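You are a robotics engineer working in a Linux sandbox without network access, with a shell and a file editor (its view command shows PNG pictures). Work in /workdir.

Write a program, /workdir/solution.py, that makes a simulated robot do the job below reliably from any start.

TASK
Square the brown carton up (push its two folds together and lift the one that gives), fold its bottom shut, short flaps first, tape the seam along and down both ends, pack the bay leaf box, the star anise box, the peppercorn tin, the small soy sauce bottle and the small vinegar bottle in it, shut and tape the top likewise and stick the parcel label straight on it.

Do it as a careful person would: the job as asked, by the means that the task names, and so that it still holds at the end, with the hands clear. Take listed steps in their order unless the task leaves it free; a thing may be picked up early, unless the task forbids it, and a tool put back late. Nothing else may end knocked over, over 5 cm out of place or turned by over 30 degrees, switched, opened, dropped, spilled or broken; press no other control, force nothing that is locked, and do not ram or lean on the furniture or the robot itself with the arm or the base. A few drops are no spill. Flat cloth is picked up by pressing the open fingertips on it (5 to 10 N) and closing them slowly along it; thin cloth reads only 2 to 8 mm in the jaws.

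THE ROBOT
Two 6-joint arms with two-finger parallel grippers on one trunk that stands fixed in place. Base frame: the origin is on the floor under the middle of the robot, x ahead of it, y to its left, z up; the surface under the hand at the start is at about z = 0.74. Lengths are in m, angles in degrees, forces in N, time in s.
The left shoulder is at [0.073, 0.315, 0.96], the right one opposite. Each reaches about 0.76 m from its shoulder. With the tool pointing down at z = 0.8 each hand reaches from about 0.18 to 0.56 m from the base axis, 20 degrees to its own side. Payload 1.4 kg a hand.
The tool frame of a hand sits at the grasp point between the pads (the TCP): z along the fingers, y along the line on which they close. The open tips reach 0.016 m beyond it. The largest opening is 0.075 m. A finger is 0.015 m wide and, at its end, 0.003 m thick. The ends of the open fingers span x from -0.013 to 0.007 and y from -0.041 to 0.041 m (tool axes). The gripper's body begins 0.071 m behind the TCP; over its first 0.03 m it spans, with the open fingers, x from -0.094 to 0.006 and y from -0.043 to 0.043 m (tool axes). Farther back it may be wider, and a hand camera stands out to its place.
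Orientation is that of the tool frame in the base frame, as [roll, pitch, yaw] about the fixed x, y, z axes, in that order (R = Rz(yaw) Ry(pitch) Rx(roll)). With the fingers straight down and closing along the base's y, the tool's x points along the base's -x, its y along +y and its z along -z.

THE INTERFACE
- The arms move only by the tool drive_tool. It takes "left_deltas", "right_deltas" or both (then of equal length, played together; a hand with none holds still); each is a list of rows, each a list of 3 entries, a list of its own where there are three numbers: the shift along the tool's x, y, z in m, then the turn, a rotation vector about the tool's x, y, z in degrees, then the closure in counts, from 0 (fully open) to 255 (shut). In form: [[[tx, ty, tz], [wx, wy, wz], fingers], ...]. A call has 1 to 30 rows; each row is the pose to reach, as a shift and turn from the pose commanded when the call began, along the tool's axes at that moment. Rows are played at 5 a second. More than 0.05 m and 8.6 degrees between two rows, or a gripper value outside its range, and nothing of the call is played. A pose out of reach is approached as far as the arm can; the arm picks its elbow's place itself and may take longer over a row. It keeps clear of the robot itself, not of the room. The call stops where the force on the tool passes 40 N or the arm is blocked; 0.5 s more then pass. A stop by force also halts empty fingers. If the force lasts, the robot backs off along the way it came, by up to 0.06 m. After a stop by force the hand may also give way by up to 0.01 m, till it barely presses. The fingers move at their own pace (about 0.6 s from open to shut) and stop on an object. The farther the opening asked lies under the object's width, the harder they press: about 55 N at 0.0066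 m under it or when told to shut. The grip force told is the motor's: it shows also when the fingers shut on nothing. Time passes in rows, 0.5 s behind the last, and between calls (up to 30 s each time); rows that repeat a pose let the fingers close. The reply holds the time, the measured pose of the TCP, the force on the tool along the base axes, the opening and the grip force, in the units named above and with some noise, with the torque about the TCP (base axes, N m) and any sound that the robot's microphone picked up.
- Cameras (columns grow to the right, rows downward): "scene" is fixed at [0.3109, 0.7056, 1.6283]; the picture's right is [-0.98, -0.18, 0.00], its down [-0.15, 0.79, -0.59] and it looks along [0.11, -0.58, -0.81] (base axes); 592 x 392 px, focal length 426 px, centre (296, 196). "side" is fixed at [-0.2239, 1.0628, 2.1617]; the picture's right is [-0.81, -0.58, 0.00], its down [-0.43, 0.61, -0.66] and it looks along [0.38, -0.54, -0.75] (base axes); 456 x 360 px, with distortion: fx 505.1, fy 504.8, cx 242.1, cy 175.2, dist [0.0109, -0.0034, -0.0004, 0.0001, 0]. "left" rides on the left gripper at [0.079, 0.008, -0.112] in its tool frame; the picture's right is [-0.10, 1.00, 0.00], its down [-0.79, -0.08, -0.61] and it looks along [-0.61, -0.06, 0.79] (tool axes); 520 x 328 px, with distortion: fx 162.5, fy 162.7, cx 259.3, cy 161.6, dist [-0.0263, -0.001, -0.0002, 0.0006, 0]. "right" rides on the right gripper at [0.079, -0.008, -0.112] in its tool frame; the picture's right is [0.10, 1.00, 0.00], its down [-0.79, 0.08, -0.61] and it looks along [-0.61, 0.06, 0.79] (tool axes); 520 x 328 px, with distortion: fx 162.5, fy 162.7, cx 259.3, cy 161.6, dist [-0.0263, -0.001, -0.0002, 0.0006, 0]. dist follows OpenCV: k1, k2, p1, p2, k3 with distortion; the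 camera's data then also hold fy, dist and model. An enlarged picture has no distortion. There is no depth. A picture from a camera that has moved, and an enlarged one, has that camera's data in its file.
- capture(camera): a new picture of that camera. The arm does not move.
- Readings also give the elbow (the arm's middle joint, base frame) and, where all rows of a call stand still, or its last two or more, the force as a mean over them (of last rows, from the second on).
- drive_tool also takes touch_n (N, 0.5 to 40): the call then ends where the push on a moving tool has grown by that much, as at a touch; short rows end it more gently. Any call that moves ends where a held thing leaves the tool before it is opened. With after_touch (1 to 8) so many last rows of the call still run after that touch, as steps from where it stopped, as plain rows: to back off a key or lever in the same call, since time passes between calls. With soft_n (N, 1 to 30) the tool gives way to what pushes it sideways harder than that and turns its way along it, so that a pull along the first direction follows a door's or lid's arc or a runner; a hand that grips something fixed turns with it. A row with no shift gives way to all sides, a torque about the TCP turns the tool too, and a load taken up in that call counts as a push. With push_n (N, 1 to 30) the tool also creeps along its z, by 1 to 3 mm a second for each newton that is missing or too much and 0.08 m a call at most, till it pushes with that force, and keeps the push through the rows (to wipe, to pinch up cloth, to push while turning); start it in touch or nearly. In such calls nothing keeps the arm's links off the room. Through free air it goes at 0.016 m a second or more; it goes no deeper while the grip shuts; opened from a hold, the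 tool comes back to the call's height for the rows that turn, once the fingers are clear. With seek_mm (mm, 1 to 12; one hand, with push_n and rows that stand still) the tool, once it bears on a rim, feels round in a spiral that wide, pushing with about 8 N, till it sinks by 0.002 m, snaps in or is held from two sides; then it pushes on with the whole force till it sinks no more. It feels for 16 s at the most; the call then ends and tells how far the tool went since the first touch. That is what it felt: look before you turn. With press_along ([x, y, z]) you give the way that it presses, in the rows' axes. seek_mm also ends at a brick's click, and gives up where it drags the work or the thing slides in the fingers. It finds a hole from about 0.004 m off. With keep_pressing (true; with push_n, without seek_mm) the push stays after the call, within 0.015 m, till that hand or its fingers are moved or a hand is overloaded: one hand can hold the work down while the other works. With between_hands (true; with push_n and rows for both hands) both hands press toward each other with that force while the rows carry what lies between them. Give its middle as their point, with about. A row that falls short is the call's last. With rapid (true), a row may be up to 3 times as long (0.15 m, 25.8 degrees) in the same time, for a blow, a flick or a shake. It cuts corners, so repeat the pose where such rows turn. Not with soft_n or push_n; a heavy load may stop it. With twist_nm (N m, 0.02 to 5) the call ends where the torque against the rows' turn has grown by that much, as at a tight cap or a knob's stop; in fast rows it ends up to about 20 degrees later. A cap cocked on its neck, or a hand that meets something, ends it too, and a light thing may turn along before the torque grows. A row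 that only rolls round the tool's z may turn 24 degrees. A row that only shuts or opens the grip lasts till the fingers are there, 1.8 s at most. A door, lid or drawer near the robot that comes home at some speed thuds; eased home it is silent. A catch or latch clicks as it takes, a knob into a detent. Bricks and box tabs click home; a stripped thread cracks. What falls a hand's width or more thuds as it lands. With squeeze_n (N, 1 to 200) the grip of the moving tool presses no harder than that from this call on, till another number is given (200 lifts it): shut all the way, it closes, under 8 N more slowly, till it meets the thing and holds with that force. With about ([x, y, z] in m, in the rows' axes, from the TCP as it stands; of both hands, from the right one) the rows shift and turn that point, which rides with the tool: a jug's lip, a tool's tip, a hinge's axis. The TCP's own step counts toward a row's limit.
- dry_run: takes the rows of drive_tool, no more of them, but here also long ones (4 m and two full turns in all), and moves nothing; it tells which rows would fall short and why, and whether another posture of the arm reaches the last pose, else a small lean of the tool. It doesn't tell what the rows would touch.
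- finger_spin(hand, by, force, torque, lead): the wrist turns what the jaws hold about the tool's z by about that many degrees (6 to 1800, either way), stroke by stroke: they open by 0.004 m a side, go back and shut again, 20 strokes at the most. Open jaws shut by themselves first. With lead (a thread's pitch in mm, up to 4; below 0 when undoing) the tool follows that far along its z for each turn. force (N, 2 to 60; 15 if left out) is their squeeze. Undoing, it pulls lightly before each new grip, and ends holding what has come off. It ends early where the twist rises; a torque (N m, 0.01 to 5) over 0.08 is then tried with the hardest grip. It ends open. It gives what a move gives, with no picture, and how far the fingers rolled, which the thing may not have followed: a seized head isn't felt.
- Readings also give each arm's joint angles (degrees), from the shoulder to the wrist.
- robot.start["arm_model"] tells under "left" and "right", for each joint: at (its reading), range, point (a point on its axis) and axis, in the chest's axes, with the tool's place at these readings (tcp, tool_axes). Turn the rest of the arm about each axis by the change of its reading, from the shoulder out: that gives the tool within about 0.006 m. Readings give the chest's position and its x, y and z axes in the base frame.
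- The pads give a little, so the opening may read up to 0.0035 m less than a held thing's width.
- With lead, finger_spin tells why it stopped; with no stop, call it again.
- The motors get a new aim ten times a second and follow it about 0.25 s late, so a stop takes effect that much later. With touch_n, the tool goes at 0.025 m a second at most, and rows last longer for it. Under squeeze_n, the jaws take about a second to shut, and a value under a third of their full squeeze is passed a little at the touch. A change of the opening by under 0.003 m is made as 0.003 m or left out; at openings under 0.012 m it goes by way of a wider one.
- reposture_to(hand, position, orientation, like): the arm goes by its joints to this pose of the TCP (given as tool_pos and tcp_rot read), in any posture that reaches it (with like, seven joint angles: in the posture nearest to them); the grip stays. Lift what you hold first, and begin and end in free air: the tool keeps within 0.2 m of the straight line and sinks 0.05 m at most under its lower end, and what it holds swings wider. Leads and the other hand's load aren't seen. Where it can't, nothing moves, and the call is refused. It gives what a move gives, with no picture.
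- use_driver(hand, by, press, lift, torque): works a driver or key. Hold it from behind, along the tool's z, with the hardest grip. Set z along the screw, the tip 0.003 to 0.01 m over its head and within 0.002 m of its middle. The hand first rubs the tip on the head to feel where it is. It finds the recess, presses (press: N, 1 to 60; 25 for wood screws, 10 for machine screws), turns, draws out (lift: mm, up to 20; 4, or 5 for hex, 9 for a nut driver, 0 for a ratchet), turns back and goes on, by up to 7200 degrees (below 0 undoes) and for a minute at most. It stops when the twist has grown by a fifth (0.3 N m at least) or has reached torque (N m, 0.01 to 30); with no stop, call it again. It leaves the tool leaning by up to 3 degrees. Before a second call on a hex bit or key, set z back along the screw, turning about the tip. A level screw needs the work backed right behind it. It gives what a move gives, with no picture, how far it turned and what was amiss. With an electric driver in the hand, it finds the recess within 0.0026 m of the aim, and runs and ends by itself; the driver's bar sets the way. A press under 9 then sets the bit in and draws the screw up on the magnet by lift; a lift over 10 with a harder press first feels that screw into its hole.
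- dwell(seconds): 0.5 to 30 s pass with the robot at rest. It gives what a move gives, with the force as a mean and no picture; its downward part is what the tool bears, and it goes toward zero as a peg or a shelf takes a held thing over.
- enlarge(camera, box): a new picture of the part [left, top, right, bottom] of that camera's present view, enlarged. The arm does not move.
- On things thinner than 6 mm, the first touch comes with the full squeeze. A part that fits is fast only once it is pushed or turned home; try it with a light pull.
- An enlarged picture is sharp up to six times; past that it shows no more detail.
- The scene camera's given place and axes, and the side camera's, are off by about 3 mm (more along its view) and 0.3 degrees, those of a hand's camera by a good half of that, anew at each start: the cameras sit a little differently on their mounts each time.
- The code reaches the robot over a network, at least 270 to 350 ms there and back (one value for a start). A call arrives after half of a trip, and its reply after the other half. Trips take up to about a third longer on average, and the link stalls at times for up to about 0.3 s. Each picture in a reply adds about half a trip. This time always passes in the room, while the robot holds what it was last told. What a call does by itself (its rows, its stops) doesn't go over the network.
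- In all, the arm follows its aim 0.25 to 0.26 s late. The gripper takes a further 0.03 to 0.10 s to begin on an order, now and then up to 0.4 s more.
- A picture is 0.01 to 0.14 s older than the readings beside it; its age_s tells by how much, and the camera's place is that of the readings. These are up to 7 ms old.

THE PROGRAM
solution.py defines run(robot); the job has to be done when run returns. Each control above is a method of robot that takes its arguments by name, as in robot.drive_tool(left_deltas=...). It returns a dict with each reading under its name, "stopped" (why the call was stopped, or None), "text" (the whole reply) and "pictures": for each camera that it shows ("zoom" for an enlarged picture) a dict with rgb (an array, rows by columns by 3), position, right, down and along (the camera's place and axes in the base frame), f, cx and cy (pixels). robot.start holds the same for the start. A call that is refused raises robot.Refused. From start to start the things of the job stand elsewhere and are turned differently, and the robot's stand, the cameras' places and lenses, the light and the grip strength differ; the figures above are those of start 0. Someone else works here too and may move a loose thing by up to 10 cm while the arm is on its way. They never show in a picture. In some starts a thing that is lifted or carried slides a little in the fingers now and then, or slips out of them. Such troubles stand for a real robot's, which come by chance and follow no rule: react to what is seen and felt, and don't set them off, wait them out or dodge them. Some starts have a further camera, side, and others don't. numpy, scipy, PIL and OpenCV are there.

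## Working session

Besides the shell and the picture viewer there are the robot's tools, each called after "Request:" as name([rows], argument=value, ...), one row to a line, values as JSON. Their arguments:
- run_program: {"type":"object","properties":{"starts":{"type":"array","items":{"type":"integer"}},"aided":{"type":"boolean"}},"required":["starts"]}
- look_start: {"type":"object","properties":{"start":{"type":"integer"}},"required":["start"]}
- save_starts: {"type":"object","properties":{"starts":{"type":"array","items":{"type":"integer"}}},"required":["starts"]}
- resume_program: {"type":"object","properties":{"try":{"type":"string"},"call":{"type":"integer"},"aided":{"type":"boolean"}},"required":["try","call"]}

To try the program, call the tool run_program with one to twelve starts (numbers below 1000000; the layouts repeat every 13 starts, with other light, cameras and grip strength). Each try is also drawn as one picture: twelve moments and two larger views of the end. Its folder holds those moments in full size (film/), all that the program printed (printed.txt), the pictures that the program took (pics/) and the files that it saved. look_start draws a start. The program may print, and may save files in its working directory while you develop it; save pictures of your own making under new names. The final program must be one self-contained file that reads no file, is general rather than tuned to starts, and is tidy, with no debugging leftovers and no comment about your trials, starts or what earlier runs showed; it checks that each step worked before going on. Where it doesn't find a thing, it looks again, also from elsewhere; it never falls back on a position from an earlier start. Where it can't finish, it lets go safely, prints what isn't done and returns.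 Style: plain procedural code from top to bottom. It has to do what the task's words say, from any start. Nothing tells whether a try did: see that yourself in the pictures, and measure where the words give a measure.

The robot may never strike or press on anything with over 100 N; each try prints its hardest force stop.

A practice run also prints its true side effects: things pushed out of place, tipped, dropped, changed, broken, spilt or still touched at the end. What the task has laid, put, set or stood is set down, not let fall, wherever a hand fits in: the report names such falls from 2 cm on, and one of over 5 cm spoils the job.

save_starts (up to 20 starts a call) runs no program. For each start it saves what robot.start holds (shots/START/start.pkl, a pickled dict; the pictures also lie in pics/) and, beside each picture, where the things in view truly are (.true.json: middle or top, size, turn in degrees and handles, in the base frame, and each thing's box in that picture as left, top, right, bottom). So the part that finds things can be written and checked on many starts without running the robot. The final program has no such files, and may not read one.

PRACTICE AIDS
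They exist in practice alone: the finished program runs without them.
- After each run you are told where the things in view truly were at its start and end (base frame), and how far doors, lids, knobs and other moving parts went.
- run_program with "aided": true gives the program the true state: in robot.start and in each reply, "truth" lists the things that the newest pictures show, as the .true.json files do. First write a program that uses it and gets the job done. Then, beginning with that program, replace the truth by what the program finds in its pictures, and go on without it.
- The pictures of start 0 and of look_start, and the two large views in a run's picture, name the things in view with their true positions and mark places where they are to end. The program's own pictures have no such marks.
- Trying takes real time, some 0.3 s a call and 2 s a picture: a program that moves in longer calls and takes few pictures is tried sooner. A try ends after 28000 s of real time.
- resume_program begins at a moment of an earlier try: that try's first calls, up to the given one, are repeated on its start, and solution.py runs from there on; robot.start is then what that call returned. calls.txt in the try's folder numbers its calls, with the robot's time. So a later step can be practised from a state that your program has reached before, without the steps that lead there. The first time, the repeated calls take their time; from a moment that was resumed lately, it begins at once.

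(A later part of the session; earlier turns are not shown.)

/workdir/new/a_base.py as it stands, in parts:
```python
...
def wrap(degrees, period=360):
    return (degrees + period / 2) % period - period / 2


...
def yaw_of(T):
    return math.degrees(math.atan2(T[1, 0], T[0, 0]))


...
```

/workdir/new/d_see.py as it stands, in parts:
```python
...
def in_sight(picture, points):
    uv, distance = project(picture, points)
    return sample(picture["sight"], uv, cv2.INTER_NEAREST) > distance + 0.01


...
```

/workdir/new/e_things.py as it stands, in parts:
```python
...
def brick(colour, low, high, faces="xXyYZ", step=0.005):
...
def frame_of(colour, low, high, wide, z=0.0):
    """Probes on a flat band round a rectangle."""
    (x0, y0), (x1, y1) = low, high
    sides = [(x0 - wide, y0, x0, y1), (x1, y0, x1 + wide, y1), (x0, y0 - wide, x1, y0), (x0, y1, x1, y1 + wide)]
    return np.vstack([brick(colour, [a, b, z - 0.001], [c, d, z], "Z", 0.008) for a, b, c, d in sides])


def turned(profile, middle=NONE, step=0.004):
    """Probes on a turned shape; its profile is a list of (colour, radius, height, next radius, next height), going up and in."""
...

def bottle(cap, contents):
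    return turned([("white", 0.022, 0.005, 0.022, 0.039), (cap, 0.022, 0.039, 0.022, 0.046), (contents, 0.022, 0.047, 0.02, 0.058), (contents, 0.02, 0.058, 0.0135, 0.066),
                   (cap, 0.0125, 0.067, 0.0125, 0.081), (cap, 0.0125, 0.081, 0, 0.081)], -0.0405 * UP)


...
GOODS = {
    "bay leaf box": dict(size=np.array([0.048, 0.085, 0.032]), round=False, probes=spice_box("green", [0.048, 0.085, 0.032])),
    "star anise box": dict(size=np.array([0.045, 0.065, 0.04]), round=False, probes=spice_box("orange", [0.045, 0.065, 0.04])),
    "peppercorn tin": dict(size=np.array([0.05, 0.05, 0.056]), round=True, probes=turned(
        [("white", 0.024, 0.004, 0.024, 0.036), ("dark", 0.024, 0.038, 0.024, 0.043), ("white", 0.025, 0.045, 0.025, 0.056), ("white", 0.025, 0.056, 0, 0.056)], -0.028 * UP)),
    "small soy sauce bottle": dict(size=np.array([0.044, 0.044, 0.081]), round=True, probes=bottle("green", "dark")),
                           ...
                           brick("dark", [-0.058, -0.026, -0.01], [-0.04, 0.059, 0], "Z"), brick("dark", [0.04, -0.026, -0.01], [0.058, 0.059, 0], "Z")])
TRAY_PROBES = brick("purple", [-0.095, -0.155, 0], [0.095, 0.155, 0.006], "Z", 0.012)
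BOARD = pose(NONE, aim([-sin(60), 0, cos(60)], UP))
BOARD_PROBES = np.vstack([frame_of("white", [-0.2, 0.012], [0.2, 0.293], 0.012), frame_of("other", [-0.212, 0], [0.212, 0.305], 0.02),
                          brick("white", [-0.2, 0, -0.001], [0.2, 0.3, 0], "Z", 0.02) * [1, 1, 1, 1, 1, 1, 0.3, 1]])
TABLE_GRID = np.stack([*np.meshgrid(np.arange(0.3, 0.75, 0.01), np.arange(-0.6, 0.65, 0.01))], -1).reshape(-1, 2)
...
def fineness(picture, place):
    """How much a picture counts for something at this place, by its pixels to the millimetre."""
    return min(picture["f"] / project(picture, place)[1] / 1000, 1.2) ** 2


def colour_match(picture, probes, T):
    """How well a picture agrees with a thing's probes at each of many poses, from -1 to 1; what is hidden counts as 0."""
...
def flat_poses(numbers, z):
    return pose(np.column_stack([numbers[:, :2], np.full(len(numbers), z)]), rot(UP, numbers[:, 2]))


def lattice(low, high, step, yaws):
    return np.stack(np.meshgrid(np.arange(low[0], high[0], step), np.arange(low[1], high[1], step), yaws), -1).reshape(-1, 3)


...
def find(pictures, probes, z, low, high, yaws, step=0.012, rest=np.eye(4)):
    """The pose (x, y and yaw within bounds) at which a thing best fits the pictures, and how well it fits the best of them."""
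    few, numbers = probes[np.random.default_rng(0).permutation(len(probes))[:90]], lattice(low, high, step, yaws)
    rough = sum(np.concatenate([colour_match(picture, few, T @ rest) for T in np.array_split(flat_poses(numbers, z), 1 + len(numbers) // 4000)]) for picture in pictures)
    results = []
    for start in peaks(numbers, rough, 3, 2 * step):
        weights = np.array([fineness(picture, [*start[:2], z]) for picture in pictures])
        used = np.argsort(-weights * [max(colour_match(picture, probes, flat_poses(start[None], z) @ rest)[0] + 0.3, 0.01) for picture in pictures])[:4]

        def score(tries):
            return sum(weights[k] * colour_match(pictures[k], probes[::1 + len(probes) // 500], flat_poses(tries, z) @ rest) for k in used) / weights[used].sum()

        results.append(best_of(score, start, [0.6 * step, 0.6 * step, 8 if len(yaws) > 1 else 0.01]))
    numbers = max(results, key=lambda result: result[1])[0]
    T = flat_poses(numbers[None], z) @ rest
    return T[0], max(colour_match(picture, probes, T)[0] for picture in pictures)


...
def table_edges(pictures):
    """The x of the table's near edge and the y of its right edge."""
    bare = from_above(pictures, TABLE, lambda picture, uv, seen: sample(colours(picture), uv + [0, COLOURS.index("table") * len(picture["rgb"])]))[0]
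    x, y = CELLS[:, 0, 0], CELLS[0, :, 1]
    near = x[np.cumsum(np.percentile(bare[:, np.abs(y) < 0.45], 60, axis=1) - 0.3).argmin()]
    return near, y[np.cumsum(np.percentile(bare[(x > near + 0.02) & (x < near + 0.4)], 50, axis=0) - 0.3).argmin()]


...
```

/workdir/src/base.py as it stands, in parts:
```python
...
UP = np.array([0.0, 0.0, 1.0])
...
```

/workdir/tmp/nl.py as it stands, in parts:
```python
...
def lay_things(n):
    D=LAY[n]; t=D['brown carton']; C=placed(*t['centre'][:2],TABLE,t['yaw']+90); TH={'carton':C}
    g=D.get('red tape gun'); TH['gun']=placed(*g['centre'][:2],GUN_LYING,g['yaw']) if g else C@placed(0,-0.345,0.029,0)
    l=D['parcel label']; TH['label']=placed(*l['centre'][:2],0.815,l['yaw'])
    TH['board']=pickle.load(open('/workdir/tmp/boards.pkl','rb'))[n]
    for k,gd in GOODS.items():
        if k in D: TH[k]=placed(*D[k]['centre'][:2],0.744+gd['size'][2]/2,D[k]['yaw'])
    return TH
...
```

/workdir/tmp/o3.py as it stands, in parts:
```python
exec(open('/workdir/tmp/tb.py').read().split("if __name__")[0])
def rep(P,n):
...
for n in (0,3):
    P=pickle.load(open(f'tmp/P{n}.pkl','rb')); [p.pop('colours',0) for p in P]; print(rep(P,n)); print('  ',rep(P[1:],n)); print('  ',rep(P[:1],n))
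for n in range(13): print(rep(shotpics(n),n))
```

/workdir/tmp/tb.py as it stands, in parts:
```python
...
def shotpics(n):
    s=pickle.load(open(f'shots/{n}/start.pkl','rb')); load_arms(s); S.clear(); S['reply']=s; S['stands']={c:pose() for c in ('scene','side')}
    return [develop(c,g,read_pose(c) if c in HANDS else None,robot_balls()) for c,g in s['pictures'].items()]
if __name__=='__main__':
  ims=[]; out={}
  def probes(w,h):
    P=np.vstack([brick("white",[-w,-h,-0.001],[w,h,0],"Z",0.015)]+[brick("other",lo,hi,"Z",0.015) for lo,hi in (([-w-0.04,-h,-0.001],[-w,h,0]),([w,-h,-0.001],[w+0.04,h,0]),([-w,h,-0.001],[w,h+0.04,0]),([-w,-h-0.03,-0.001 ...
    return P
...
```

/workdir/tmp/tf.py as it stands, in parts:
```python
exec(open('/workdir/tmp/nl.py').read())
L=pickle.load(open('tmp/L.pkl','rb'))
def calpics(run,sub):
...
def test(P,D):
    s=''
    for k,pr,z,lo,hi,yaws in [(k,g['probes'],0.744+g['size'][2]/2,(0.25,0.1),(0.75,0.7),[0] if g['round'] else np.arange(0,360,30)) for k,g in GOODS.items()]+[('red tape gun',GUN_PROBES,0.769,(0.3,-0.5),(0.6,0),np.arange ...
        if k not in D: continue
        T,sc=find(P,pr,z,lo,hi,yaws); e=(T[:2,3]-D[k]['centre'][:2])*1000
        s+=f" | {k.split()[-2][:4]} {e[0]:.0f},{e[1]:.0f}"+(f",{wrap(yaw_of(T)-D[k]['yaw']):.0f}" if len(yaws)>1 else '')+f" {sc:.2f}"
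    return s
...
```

```bash
cd /workdir; python3 - <<'E'
import pickle
L=pickle.load(open('tmp/L.pkl','rb')); print([ {k:v for k,v in t.items()} for k,t in L[1].items() if 'tray' in k or 'feeder' in k or 'label' in k])
s=open('new/e_things.py').read()
s=s.replace("(x < near + 0.4)], 50, axis=0)","(x < near + 0.45)], 85, axis=0)")
s=s.replace('''def bottle(cap, contents):
    return turned([("white", 0.022, 0.005, 0.022, 0.039), (cap, 0.022, 0.039, 0.022, 0.046), (contents, 0.022, 0.047, 0.02, 0.058), (contents, 0.02, 0.058, 0.0135, 0.066),
                   (cap, 0.0125, 0.067, 0.0125, 0.081), (cap, 0.0125, 0.081, 0, 0.081)], -0.0405 * UP)
''','''def weighed(probes, factor):
    return probes * [1, 1, 1, 1, 1, 1, factor, 1]


def bottle(cap, contents):
    body = [("white", 0.022, 0.005, 0.022, 0.039), (cap, 0.022, 0.039, 0.022, 0.046), (contents, 0.022, 0.047, 0.02, 0.058), (contents, 0.02, 0.058, 0.0135, 0.066)]
    return np.vstack([turned(body, -0.0405 * UP), weighed(turned([(cap, 0.0125, 0.067, 0.0125, 0.081), (cap, 0.0125, 0.081, 0, 0.081)], -0.0405 * UP, 0.003), 4)])
''')
s=s.replace('''("white", 0.025, 0.056, 0, 0.056)], -0.028 * UP)),''','''("white", 0.025, 0.056, 0, 0.056),
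         ("other", 0.035, 0.064, 0.029, 0.056)], -0.028 * UP)),''')
s=s.replace('''brick("white", [-0.2, 0, -0.001], [0.2, 0.3, 0], "Z", 0.02) * [1, 1, 1, 1, 1, 1, 0.3, 1]])''','''weighed(brick("white", [-0.2, 0, -0.001], [0.2, 0.3, 0], "Z", 0.02), 0.3)])''')
s=s.replace('''TRAY_PROBES = brick("purple", [-0.095, -0.155, 0], [0.095, 0.155, 0.006], "Z", 0.012)''','''TRAY_PROBES = np.vstack([frame_of("purple", [-0.08, -0.14], [0.08, 0.14], 0.013), frame_of("wood", [-0.1, -0.16], [0.1, 0.16], 0.008)])''')
s=s.replace('''    few, numbers = probes[np.random.default_rng(0).permutation(len(probes))[:90]], lattice(low, high, step, yaws)
    rough = sum(np.concatenate([colour_match(picture, few, T @ rest) for T in np.array_split(flat_poses(numbers, z), 1 + len(numbers) // 4000)]) for picture in pictures)
''','''    few, numbers = probes[np.random.default_rng(0).choice(len(probes), 100, p=probes[:, 6] / probes[:, 6].sum())], lattice(low, high, step, yaws)
    few[:, 6] = 1
    places = np.column_stack([numbers[::37, :2], np.full(len(numbers[::37]), z)])
    pictures = sorted(pictures, key=lambda picture: -in_sight(picture, places).mean() * fineness(picture, places.mean(0)) ** 0.5)[:8]
    rough = sum(np.concatenate([colour_match(picture, few, T @ rest) for T in np.array_split(flat_poses(numbers, z), 1 + len(numbers) // 4000)]) for picture in pictures)
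''')
open('new/e_things.py','w').write(s)
E
cat > tmp/o4.py <<'E'
exec(open('/workdir/tmp/tb.py').read().split("if __name__")[0])
def rep(P,n):
    t0=time.time(); TH=lay_things(n); s=''
    Tt,sc=find(P,TRAY_PROBES,0.752,(0.3,0.1),(0.72,0.7),np.arange(0,180,10),0.02); s+=f"tray {Tt[:2,3]} {yaw_of(Tt):.0f} {sc:.2f} {time.time()-t0:.0f}s"
    for k,g in GOODS.items():
        T,sc=find(P,g['probes'],0.744+g['size'][2]/2,Tt[:2,3]-0.17,Tt[:2,3]+0.17,[0] if g['round'] else np.arange(0,360,30),0.008 if g['round'] else 0.012)
        if k in TH: e=(T[:2,3]-TH[k][:2,3])*1000; s+=f" | {k.split()[-2][:4]} {e[0]:.0f},{e[1]:.0f}"+('' if g['round'] else f",{wrap(yaw_of(T)-yaw_of(TH[k])):.0f}")+f" {sc:.2f}"
    return f"{n} {s} {table_edges(P)[1]:.2f} {time.time()-t0:.0f}s"
for n in (0,3):
    P=pickle.load(open(f'tmp/P{n}.pkl','rb')); [p.pop('colours',0) for p in P]; print(rep(P,n))
for n in range(13): print(rep(shotpics(n),n))
E
python3 tmp/o4.py
```

```text
[{'name': 'parcel label', 'centre': [0.494, -0.41, 0.815], 'size': [0.076, 0.114, 0.0], 'yaw': -90.0, 'tilt': 0, 'foot_top_z': [0.814, 0.816], 'box': [-11, 198, 31, 219]}, {'name': 'label feeder', 'centre': [0.52, -0.41, 0.777], 'size': [0.12, 0.118, 0.075], 'yaw': -90.0, 'tilt': 0, 'foot_top_z': [0.74, 0.815], 'box': [-14, 167, 61, 209]}, {'name': 'goods tray', 'centre': [0.553, 0.429, 0.746], 'size': [0.19, 0.31, 0.013], 'yaw': 41.0, 'tilt': 0, 'foot_top_z': [0.74, 0.753], 'box': [233, 115, 355, 208]}]
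0 tray [0.583 0.386] 138 0.78 2s | leaf -13,1,-1 0.65 | anis -12,3,-1 0.57 | pepp -12,4 0.77 | sauc -13,-0 0.71 | vine -10,4 0.65 -0.68 8s
3 tray [0.529 0.545] 119 0.49 2s | leaf -11,6,4 0.56 | anis -7,6,4 0.54 | pepp -4,7 0.79 | sauc -11,5 0.36 | vine -7,7 0.75 -0.54 8s
0 tray [0.599 0.379] 139 0.91 1s | leaf 2,-5,2 0.73 | anis 3,-4,1 0.59 | pepp 188,78 0.42 | sauc 2,-5 0.70 | vine 3,-4 0.59 -0.72 5s
1 tray [0.556 0.426] 41 0.70 1s | leaf 4,-3,1 0.84 | anis 4,-3,-0 0.66 | pepp 3,-2 0.81 | sauc 5,-3 0.75 | vine 5,-2 0.64 -0.65 5s
2 tray [0.571 0.408] 132 0.80 1s | leaf -3,5,1 0.80 | anis -2,3,2 0.68 | pepp -3,6 0.81 | sauc -3,6 0.77 | vine -3,5 0.66 -0.62 6s
3 tray [0.503 0.471] 28 0.31 1s | leaf 28,-248,-104 0.00 | anis 1,11,-3 0.37 | pepp -1,14 0.67 | sauc 8,-7 0.54 | vine 112,-264 0.00 -0.57 6s
4 tray [0.58  0.336] 63 0.90 1s | leaf 2,2,-3 0.82 | anis 136,-66,178 0.24 | pepp 1,3 0.84 | sauc 3,3 0.72 | vine 2,3 0.66 -0.69 5s
5 tray [0.524 0.32 ] 159 0.74 1s | leaf -2,-4,3 0.65 | anis -2,-5,2 0.63 | pepp -2,-4 0.78 | sauc -3,13 0.62 | vine -1,-3 0.49 -0.71 5s
6 tray [0.534 0.332] 118 0.94 1s | leaf -3,1,-1 0.67 | anis 132,67,143 0.33 | pepp 194,16 0.70 | sauc 1,4 0.67 | vine 0,3 0.52 -0.73 5s
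7 tray [0.47  0.373] -0 0.71 1s | leaf 4,-0,0 0.56 | anis 4,0,6 0.40 | pepp 6,-4 0.86 | sauc 4,-4 0.68 | vine 7,-4 0.51 -0.69 5s
8 tray [0.503 0.54 ] 17 0.72 1s | leaf 1,4,1 0.66 | anis -1,7,-2 0.49 | pepp -26,-197 0.63 | sauc -0,3 0.68 | vine 2,1 0.65 -0.54 5s
9 tray [0.567 0.274] 66 0.53 1s | leaf -3,10,-9 0.51 | anis 3,15,-71 0.52 | pepp -6,14 0.47 | sauc -2,8 0.49 | vine -5,10 0.46 -0.74 5s
10 tray [0.392 0.341] -4 0.41 1s | leaf 5,10,-17 0.37 | anis 5,1,-3 0.44 | pepp 6,3 0.76 | sauc 9,2 0.71 | vine 8,2 0.50 -0.65 5s
11 tray [0.466 0.478] 87 0.71 1s | leaf -1,-0,0 0.83 | anis -1,-1,-0 0.64 | pepp -2,1 0.69 | sauc -1,1 0.74 | vine -2,1 0.59 -0.59 5s
12 tray [0.509 0.381] 53 0.39 1s | leaf 2,-0,0 0.55 | anis 4,1,-5 0.43 | pepp 22,7 0.48 | sauc 2,-2 0.49 | vine 6,4 0.34 -0.68 5s
```

```bash
cd /workdir; cut -c1-330 runs/019_start0/log.txt | head -24; grep -h "^f \|^h " runs/03[012]*/log.txt | tr '\n' ';'; cat exp/s7.py | head -30; head -5 runs/064_start3/calls.txt
```

```text
[down] t=7.0 left tip=[0.4034 0.1787 0.7497] lag=[2. 1. 9.] F=[-2.2, 0.9, 5.2] w=0.0 right tip=[ 0.3957 -0.2244  0.7427] lag=[ 1. -2.  5.] F=[-2.2, -0.3, 3.6] w=0.0 
h 0.0066968486659783055
h 0.007781743962484988
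h 0.007291522611931001
h 0.007775734211955432
[touch] t=12.9 left tip=[0.403  0.1559 0.7509] lag=[2. 5. 1.] F=[2.2, 3.7, 1.9] w=0.0 right tip=[ 0.3953 -0.2146  0.7505] lag=[  1. -13.  -5.] F=[3.6, -5.0, -0.9] w=0.0 
f 13 3.9000000000000057
f 18 15.300000000000011
[th40] t=22.7 left tip=[0.4027 0.1574 0.7506] lag=[8. 9. 3.] F=[-2.2, 3.2, 3.2] w=0.0 right tip=[ 0.3945 -0.1918  0.8215] lag=[  7. -26. -16.] F=[1.4, -6.7, -1.7] w=0.0 
   truth c=[0.418, 0.047, 0.742] yaw=-91.0 tilt=0 z=[0.74, 0.743] lw=31 lbf=0 rbf=-0 bw=149 ltf=0 bbf=0 Fbf=0
[th60] t=25.8 left tip=[0.4028 0.1575 0.7506] lag=[8. 9. 3.] F=[-1.8, 4.8, 3.6] w=0.0 right tip=[ 0.3964 -0.1359  0.8761] lag=[ 6. -8.  6.] F=[2.2, -6.8, 5.1] w=0.0 
   truth c=[0.419, 0.047, 0.742] yaw=-90.0 tilt=0 z=[0.74, 0.745] lw=61 lbf=0 rbf=-0 bw=119 ltf=0 bbf=0 Fbf=0 Ftf=0
[th75] t=28.5 left tip=[0.4012 0.1601 0.7506] lag=[6. 9. 5.] F=[-1.0, 6.6, 4.3] w=0.0 right tip=[ 0.3964 -0.0945  0.8937] lag=[ 5. -2. 10.] F=[-0.2, -4.1, 3.4] w=0.0 
   truth c=[0.419, 0.048, 0.742] yaw=-90.0 tilt=0 z=[0.74, 0.745] lw=78 lbf=0 rbf=-0 ltf=0 bw=102 bbf=0 Fbf=0 Ftf=0
[th90] t=31.2 left tip=[0.4011 0.1601 0.7507] lag=[6. 9. 5.] F=[-1.0, 4.7, 6.0] w=0.0 right tip=[ 0.3966 -0.0549  0.8998] lag=[ 3. -0. 13.] F=[-0.5, -2.2, 3.5] w=0.0 
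   truth c=[0.42, 0.047, 0.743] yaw=-91.0 tilt=1 z=[0.74, 0.746] lw=92 lbf=0 rbf=-0 bw=88 ltf=0 bbf=0 Fbf=0 Ftf=0
[th105] t=33.9 left tip=[0.4011 0.1601 0.7507] lag=[6. 9. 5.] F=[-1.9, 5.1, 5.3] w=0.0 right tip=[ 0.3969 -0.0159  0.8955] lag=[ 2.  1. 14.] F=[-2.4, -2.5, 3.7] w=0.0 
   truth c=[0.42, 0.047, 0.743] yaw=-91.0 tilt=1 z=[0.74, 0.747] lw=107 lbf=0 rbf=-0 ltf=0 bw=73 bbf=0 rtf=-0 Fbf=0
[th120] t=36.5 left tip=[0.4012 0.1599 0.7507] lag=[6. 9. 5.] F=[-1.3, 4.5, 4.4] w=0.0 right tip=[0.3978 0.0171 0.8767] lag=[ 2. -2. 10.] F=[-2.0, -4.1, 1.9] w=0.0 
   truth c=[0.421, 0.035, 0.748] yaw=-90.0 tilt=3 z=[0.74, 0.755] lw=128 rw=128 lbf=0 rbf=-0 ltf=0 bw=52 rtf=-0 bbf=0
[th135] t=39.2 left tip=[0.4026 0.1642 0.751 ] lag=[ 7. 14.  5.] F=[-0.8, 10.0, 1.6] w=0.0 right tip=[0.4091 0.0319 0.8669] lag=[ 13. -19.  23.] F=[-6.9, -19.3, 12.6] w=0.0 
   truth c=[0.432, 0.037, 0.75] yaw=-87.0 tilt=4 z=[0.74, 0.76] lw=135 rw=135 lbf=0 rbf=-0 bw=45 ltf=0 Fbf=0 rtf=-0
   truth c=[0.439, 0.036, 0.742] yaw=-93.0 tilt=0 z=[0.74, 0.743] lbf=0 lw=55 rbf=0 Fbf=0 ltf=0 bw=125 bbf=0
   truth c=[0.439, 0.036, 0.742] yaw=-93.0 tilt=0 z=[0.74, 0.743] lbf=0 lw=55 rbf=0 Fbf=-0 ltf=0 bw=125 bbf=0
h 0.006572615090692291;f 13 2.0;f 18 14.9;h 0.006277865242946046;f 13 2.0;f 18 14.5;h 0.006873537702764332;h 0.01058568886979816;f 13 2.0;f 18 18.1;
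def tipz(h): return apply(here(h),[-0.003,0,0.016])[2]-TABLE
def run(robot):
    begin(robot); dbg_begin(robot)
    U=-0.02
    t=S['truth']['brown carton']
    C=pose([t['centre'][0],t['centre'][1],TABLE],rot(UP,t['yaw']+90)); Rc=C[:3,:3]; S['C']=C
    RL=Rc@tool([0.3,-0.9,-1],[-1,0,0]); RR=Rc@tool([0.3,0.65,-1],[-1,0,0])
    def look(tag):
        shot(tag,'scene',apply(C,[0,-0.0,0.08]),0.22); ctr()
    def L(v,w,a=0): return tip(apply(C,[U,v,w]),rot(Rc[:,0],-a)@RL)
    def R(v,w,a=0): return tip(apply(C,[U,v,w]),rot(Rc[:,0],a*0.3)@RR)
    play({'left':route('left',[L(0.13,0.15),L(0.13,0.03)],0.025),'right':route('right',[R(-0.27,0.15),R(-0.27,0.03)],0.025)},{'left':SHUT,'right':SHUT})
    play({'left':route('left',[L(0.13,0.001)],0.008),'right':route('right',[R(-0.27,-0.002)],0.008)}); tips('down','left','right')
    zl,zr=tipz('left'),tipz('right'); d=C[:3,1]; h=0.008
    play({'left':route('left',[L(0.125,zl+0.002),L(0.104,zl)],0.005),'right':route('right',[R(-0.272,zr+h+0.003),R(-0.266,zr+h+0.003)],0.005)})
    for k in range(3):
        log('h',tipz('right')-zr)
        go('right',moved(S['cmd']['right'],0.006*d+UP*(zr+h-tipz('right'))))
    log('h',tipz('right')-zr); tips('touch','left','right')
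    TL,TR=here('left'),here('right')
    play({'left':route('left',[pushc('left',TL,-6*d-2*UP)],0.005),'right':route('right',[pushc('right',TR,7*d)],0.005)})
    for f in (13,18,24):
        play({'right':route('right',[pushc('right',moved(TR,0.035*UP+0.002*d),f*d-0.05*f*UP)],0.008),'left':route('left',[pushc('left',TL,-0.85*f*d-2*UP)],0.008)})
        note_truth(robot.capture(camera='side'))
        th=180-S['truth']['brown carton back wall']['now']; log('f',f,th)
        if th>5: break
    last=15
    def arc(a): return pose(TR[:3,3]+0.15*(1-math.cos(math.radians(a)))*d+(0.15*math.sin(math.radians(a))-0.005-0.012*min(a,90)/90)*UP,rot(Rc[:,0],min(a,70)*0.3)@TR[:3,:3])
    for th in (40,60,75,90,105,120,135):
1 0.2 s capture
2 0.7 s capture
3 8.9 s drive_tool
4 9.9 s drive_tool
5 10.3 s capture
```

```bash
cd /workdir; cut -c1-200 runs/055_start13/log.txt | head -64
```

```text
resumed at 225.9 state of 225.9
c=[0.406, 0.007] y=11 sh=88 l=3 r=-1 f=1 b=0
left left score 0.58 [ 0.17 -0.37 -0.91] [-0.13  0.91 -0.39] [ 0.17 -0.12 -0.98] [-0.16  0.98 -0.15]
l0 l o=[0 0 0] e=[-3 1 0] r o=[-2 -9 3] e=[-1 -5 -1] c=[0.403, 0.001] y=12 sh=88 l=1 r=-0 f=1 b=0
l12 l o=[ 2 -0 -0] e=[ 0 -2 2] r o=[-1 -6 3] e=[-3 -2 -1] c=[0.404, 0.001] y=11 sh=88 l=3 r=-1 f=1 b=0
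l24 l o=[ 2 1 -2] e=[-1 1 1] r o=[ 0 -4 3] e=[-3 -1 -2] c=[0.404, 0.001] y=11 sh=88 l=10 r=-0 f=1 b=0
l36 l o=[ 3 -0 -3] e=[-1 3 -1] r o=[ 2 -4 3] e=[-2 -0 -1] c=[0.404, 0.001] y=12 sh=88 l=20 r=-0 f=1 b=0
l48 l o=[ 3 -2 -2] e=[-0 -0 -1] r o=[ 3 -3 3] e=[-1 -0 -2] c=[0.405, 0.001] y=12 sh=88 l=36 r=0 f=1 b=0
l62 l o=[ 4 -2 -1] e=[-1 0 1] r o=[ 4 -3 3] e=[-0 -1 -2] c=[0.405, 0.001] y=12 sh=88 l=50 r=0 f=1 b=0
l76 l o=[ 4 -2 -2] e=[ 1 -2 -4] r o=[ 4 -3 3] e=[ 1 -2 -1] c=[0.406, 0.002] y=12 sh=88 l=73 r=-0 f=1 b=0
l90 l o=[ 3 -1 1] e=[ 1 -1 -1] r o=[ 3 -1 3] e=[ 2 -3 -1] c=[0.406, 0.002] y=12 sh=88 l=85 r=-0 f=1 b=0
l105 l o=[3 0 2] e=[ 1 -3 2] r o=[2 0 3] e=[ 2 -3 -1] c=[0.406, 0.002] y=12 sh=88 l=98 r=-0 f=1 b=0
l120 l o=[ 2 2 -0] e=[-0 -2 -1] r o=[1 2 3] e=[ 2 -3 -1] c=[0.405, 0.004] y=12 sh=87 l=115 r=-1 f=1 b=0
l134 l o=[2 4 0] e=[-1 1 -4] r o=[-0 5 3] e=[ 1 -3 -1] c=[0.404, 0.006] y=12 sh=87 l=136 r=-0 f=1 b=0
l146 l o=[3 3 3] e=[-1 4 -6] r o=[-1 7 3] e=[-0 -2 -2] c=[0.404, 0.008] y=12 sh=86 l=152 r=-1 f=1 b=0
l150 l o=[4 0 8] e=[-3 3 -4] r o=[-1 8 3] e=[-2 -0 -2] c=[0.403, 0.009] y=12 sh=87 l=152 r=-0 f=1 b=0
c=[0.402, 0.011] y=12 sh=88 l=92 r=-2 f=1 b=0
left pinch 0.0028
right right score 0.63 [ 0.17  0.56 -0.81] [-0.11  0.83  0.55] [-0.03  0.59 -0.81] [-0.05  0.81  0.59]
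r0 r o=[0 0 0] e=[-1 -2 2] l o=[ 2 1 -5] e=[ 1 1 -2] c=[0.406, 0.01] y=12 sh=87 l=92 r=-1 f=1 b=-2
r12 r o=[ 1 1 -1] e=[-0 -3 1] l o=[ 2 1 -5] e=[ 0 -1 -1] c=[0.406, 0.01] y=12 sh=87 l=92 r=7 f=1 b=-2
r24 r o=[ 1 4 -2] e=[-1 -3 2] l o=[ 2 1 -5] e=[ 0 -1 -1] c=[0.406, 0.01] y=12 sh=87 l=92 r=17 f=1 b=-2
r36 r o=[ 1 6 -3] e=[-1 2 -3] l o=[ 2 2 -5] e=[ 0 -1 -1] c=[0.406, 0.01] y=12 sh=87 l=92 r=36 f=1 b=-2
r48 r o=[ 2 4 -1] e=[-0 1 -5] l o=[ 1 3 -5] e=[ 0 -1 -1] c=[0.406, 0.01] y=12 sh=87 l=92 r=47 f=1 b=-2
r62 r o=[2 3 2] e=[ 0 -2 -2] l o=[ 1 3 -5] e=[ 0 -1 -1] c=[0.406, 0.01] y=12 sh=87 l=92 r=56 f=1 b=-2
r76 r o=[2 4 3] e=[ 1 -2 -1] l o=[ 1 4 -5] e=[ 1 1 -1] c=[0.406, 0.01] y=12 sh=87 l=92 r=70 f=1 b=-2
r90 r o=[1 6 4] e=[ 1 -2 0] l o=[ 0 3 -5] e=[ 1 2 -1] c=[0.406, 0.01] y=12 sh=87 l=92 r=85 f=1 b=-2
r98 r o=[1 7 4] e=[ 1 -0 4] l o=[-1 2 -5] e=[ 2 2 -1] c=[0.406, 0.011] y=12 sh=87 l=92 r=89 f=1 b=-2
far12 l o=[0 0 0] e=[-1 -2 1] c=[0.406, 0.011] y=12 sh=88 l=92 r=90 f=1 b=8
far24 l o=[1 1 0] e=[1 0 2] c=[0.408, 0.012] y=13 sh=88 l=92 r=92 f=1 b=19
far36 l o=[-0 1 0] e=[3 3 3] c=[0.414, 0.014] y=14 sh=88 l=92 r=93 f=1 b=32
far45 l o=[-3 -2 0] e=[2 2 4] c=[0.414, 0.014] y=14 sh=88 l=92 r=93 f=1 b=42
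far56 l o=[-4 -3 0] e=[-0 1 5] c=[0.412, 0.012] y=13 sh=89 l=92 r=88 f=1 b=54
far66 l o=[-4 -3 0] e=[-0 1 6] c=[0.412, 0.012] y=13 sh=89 l=92 r=88 f=1 b=64
far76 l o=[-4 -4 0] e=[ 0 -1 6] c=[0.413, 0.011] y=13 sh=89 l=92 r=89 f=1 b=73
!! clipped left [ 14.  24. 160. -88.  36. -83.]
far80 l o=[-4 -3 0] e=[-1 -1 5] c=[0.413, 0.011] y=13 sh=88 l=92 r=89 f=1 b=78
far62 l o=[-3 -3 0] e=[-0 -1 5] c=[0.412, 0.01] y=13 sh=88 l=92 r=89 f=1 b=61
far46 l o=[-3 -2 0] e=[-1 -1 3] c=[0.412, 0.009] y=13 sh=89 l=92 r=88 f=1 b=45
c=[0.412, 0.009] y=13 sh=89 l=92 r=87 f=1 b=44
left pinch 0.0024
near12 l o=[0 0 0] e=[2 1 1] c=[0.428, 0.015] y=16 sh=92 l=92 r=84 f=12 b=39
near24 l o=[-1 -1 0] e=[1 0 1] c=[0.43, 0.014] y=16 sh=91 l=92 r=84 f=23 b=37
near36 l o=[-2 -1 0] e=[-1 -0 -1] c=[0.429, 0.013] y=16 sh=90 l=92 r=85 f=35 b=37
near48 l o=[-1 -0 0] e=[-3 1 -2] c=[0.429, 0.012] y=16 sh=89 l=92 r=86 f=48 b=37
near58 l o=[ 1 -1 0] e=[-2 -2 -1] c=[0.432, 0.009] y=16 sh=89 l=92 r=87 f=58 b=37
near68 l o=[ 3 -0 0] e=[-2 0 0] c=[0.434, 0.01] y=16 sh=89 l=92 r=88 f=68 b=37
near76 l o=[ 4 -0 0] e=[-2 -0 1] c=[0.436, 0.009] y=16 sh=89 l=92 r=88 f=75 b=37
near80 l o=[ 5 -0 0] e=[2 0 2] c=[0.44, 0.008] y=16 sh=89 l=92 r=89 f=78 b=37
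near62 l o=[ 4 -0 0] e=[ 2 1 -2] c=[0.437, 0.01] y=16 sh=88 l=92 r=88 f=64 b=37
near46 l o=[ 2 -1 0] e=[ 3 0 -2] c=[0.436, 0.013] y=16 sh=88 l=92 r=88 f=48 b=37
near46 l o=[-0 -1 0] e=[0 0 2] c=[0.446, -0.008] y=20 sh=90 l=92 r=86 f=46 b=37
near46 l o=[-0 -2 0] e=[-3 2 1] c=[0.455, -0.029] y=22 sh=89 l=92 r=86 f=47 b=37
near46 l o=[ 2 -3 0] e=[-1 1 1] c=[0.469, -0.052] y=25 sh=89 l=92 r=86 f=47 b=37
c=[0.469, -0.052] y=25 sh=90 l=92 r=86 f=45 b=37
roof0.04 l o=[0 0 0] e=[0 1 3] c=[0.471, -0.053] y=24 sh=90 l=92 r=87 f=51 b=44
roof0.03 l o=[-0 -1 -2] e=[-0 3 -3] c=[0.47, -0.053] y=24 sh=90 l=92 r=88 f=64 b=56
roof0.02 l o=[ 0 -3 0] e=[ 1 4 -2] c=[0.47, -0.053] y=24 sh=90 l=92 r=88 f=73 b=63
roof0.01 l o=[-1 -6 1] e=[ 1 4 -1] c=[0.47, -0.053] y=24 sh=90 l=92 r=89 f=82 b=73
roof0.0 l o=[-1 -8 2] e=[-2 4 0] c=[0.47, -0.053] y=24 sh=90 l=92 r=90 f=90 b=86
roof0.0 l o=[ -0 -11 2] e=[-2 4 0] c=[0.47, -0.053] y=24 sh=90 l=92 r=90 f=90 b=87
roof
   truth c=[0.4, -0.085, 0.866] yaw=-66.0 tilt=90 z=[0.816, 0.917] lbf=92 bbf=87 Fbf=90 lw=90 bw=90 rbf=90 ltf=1 btf=0
```

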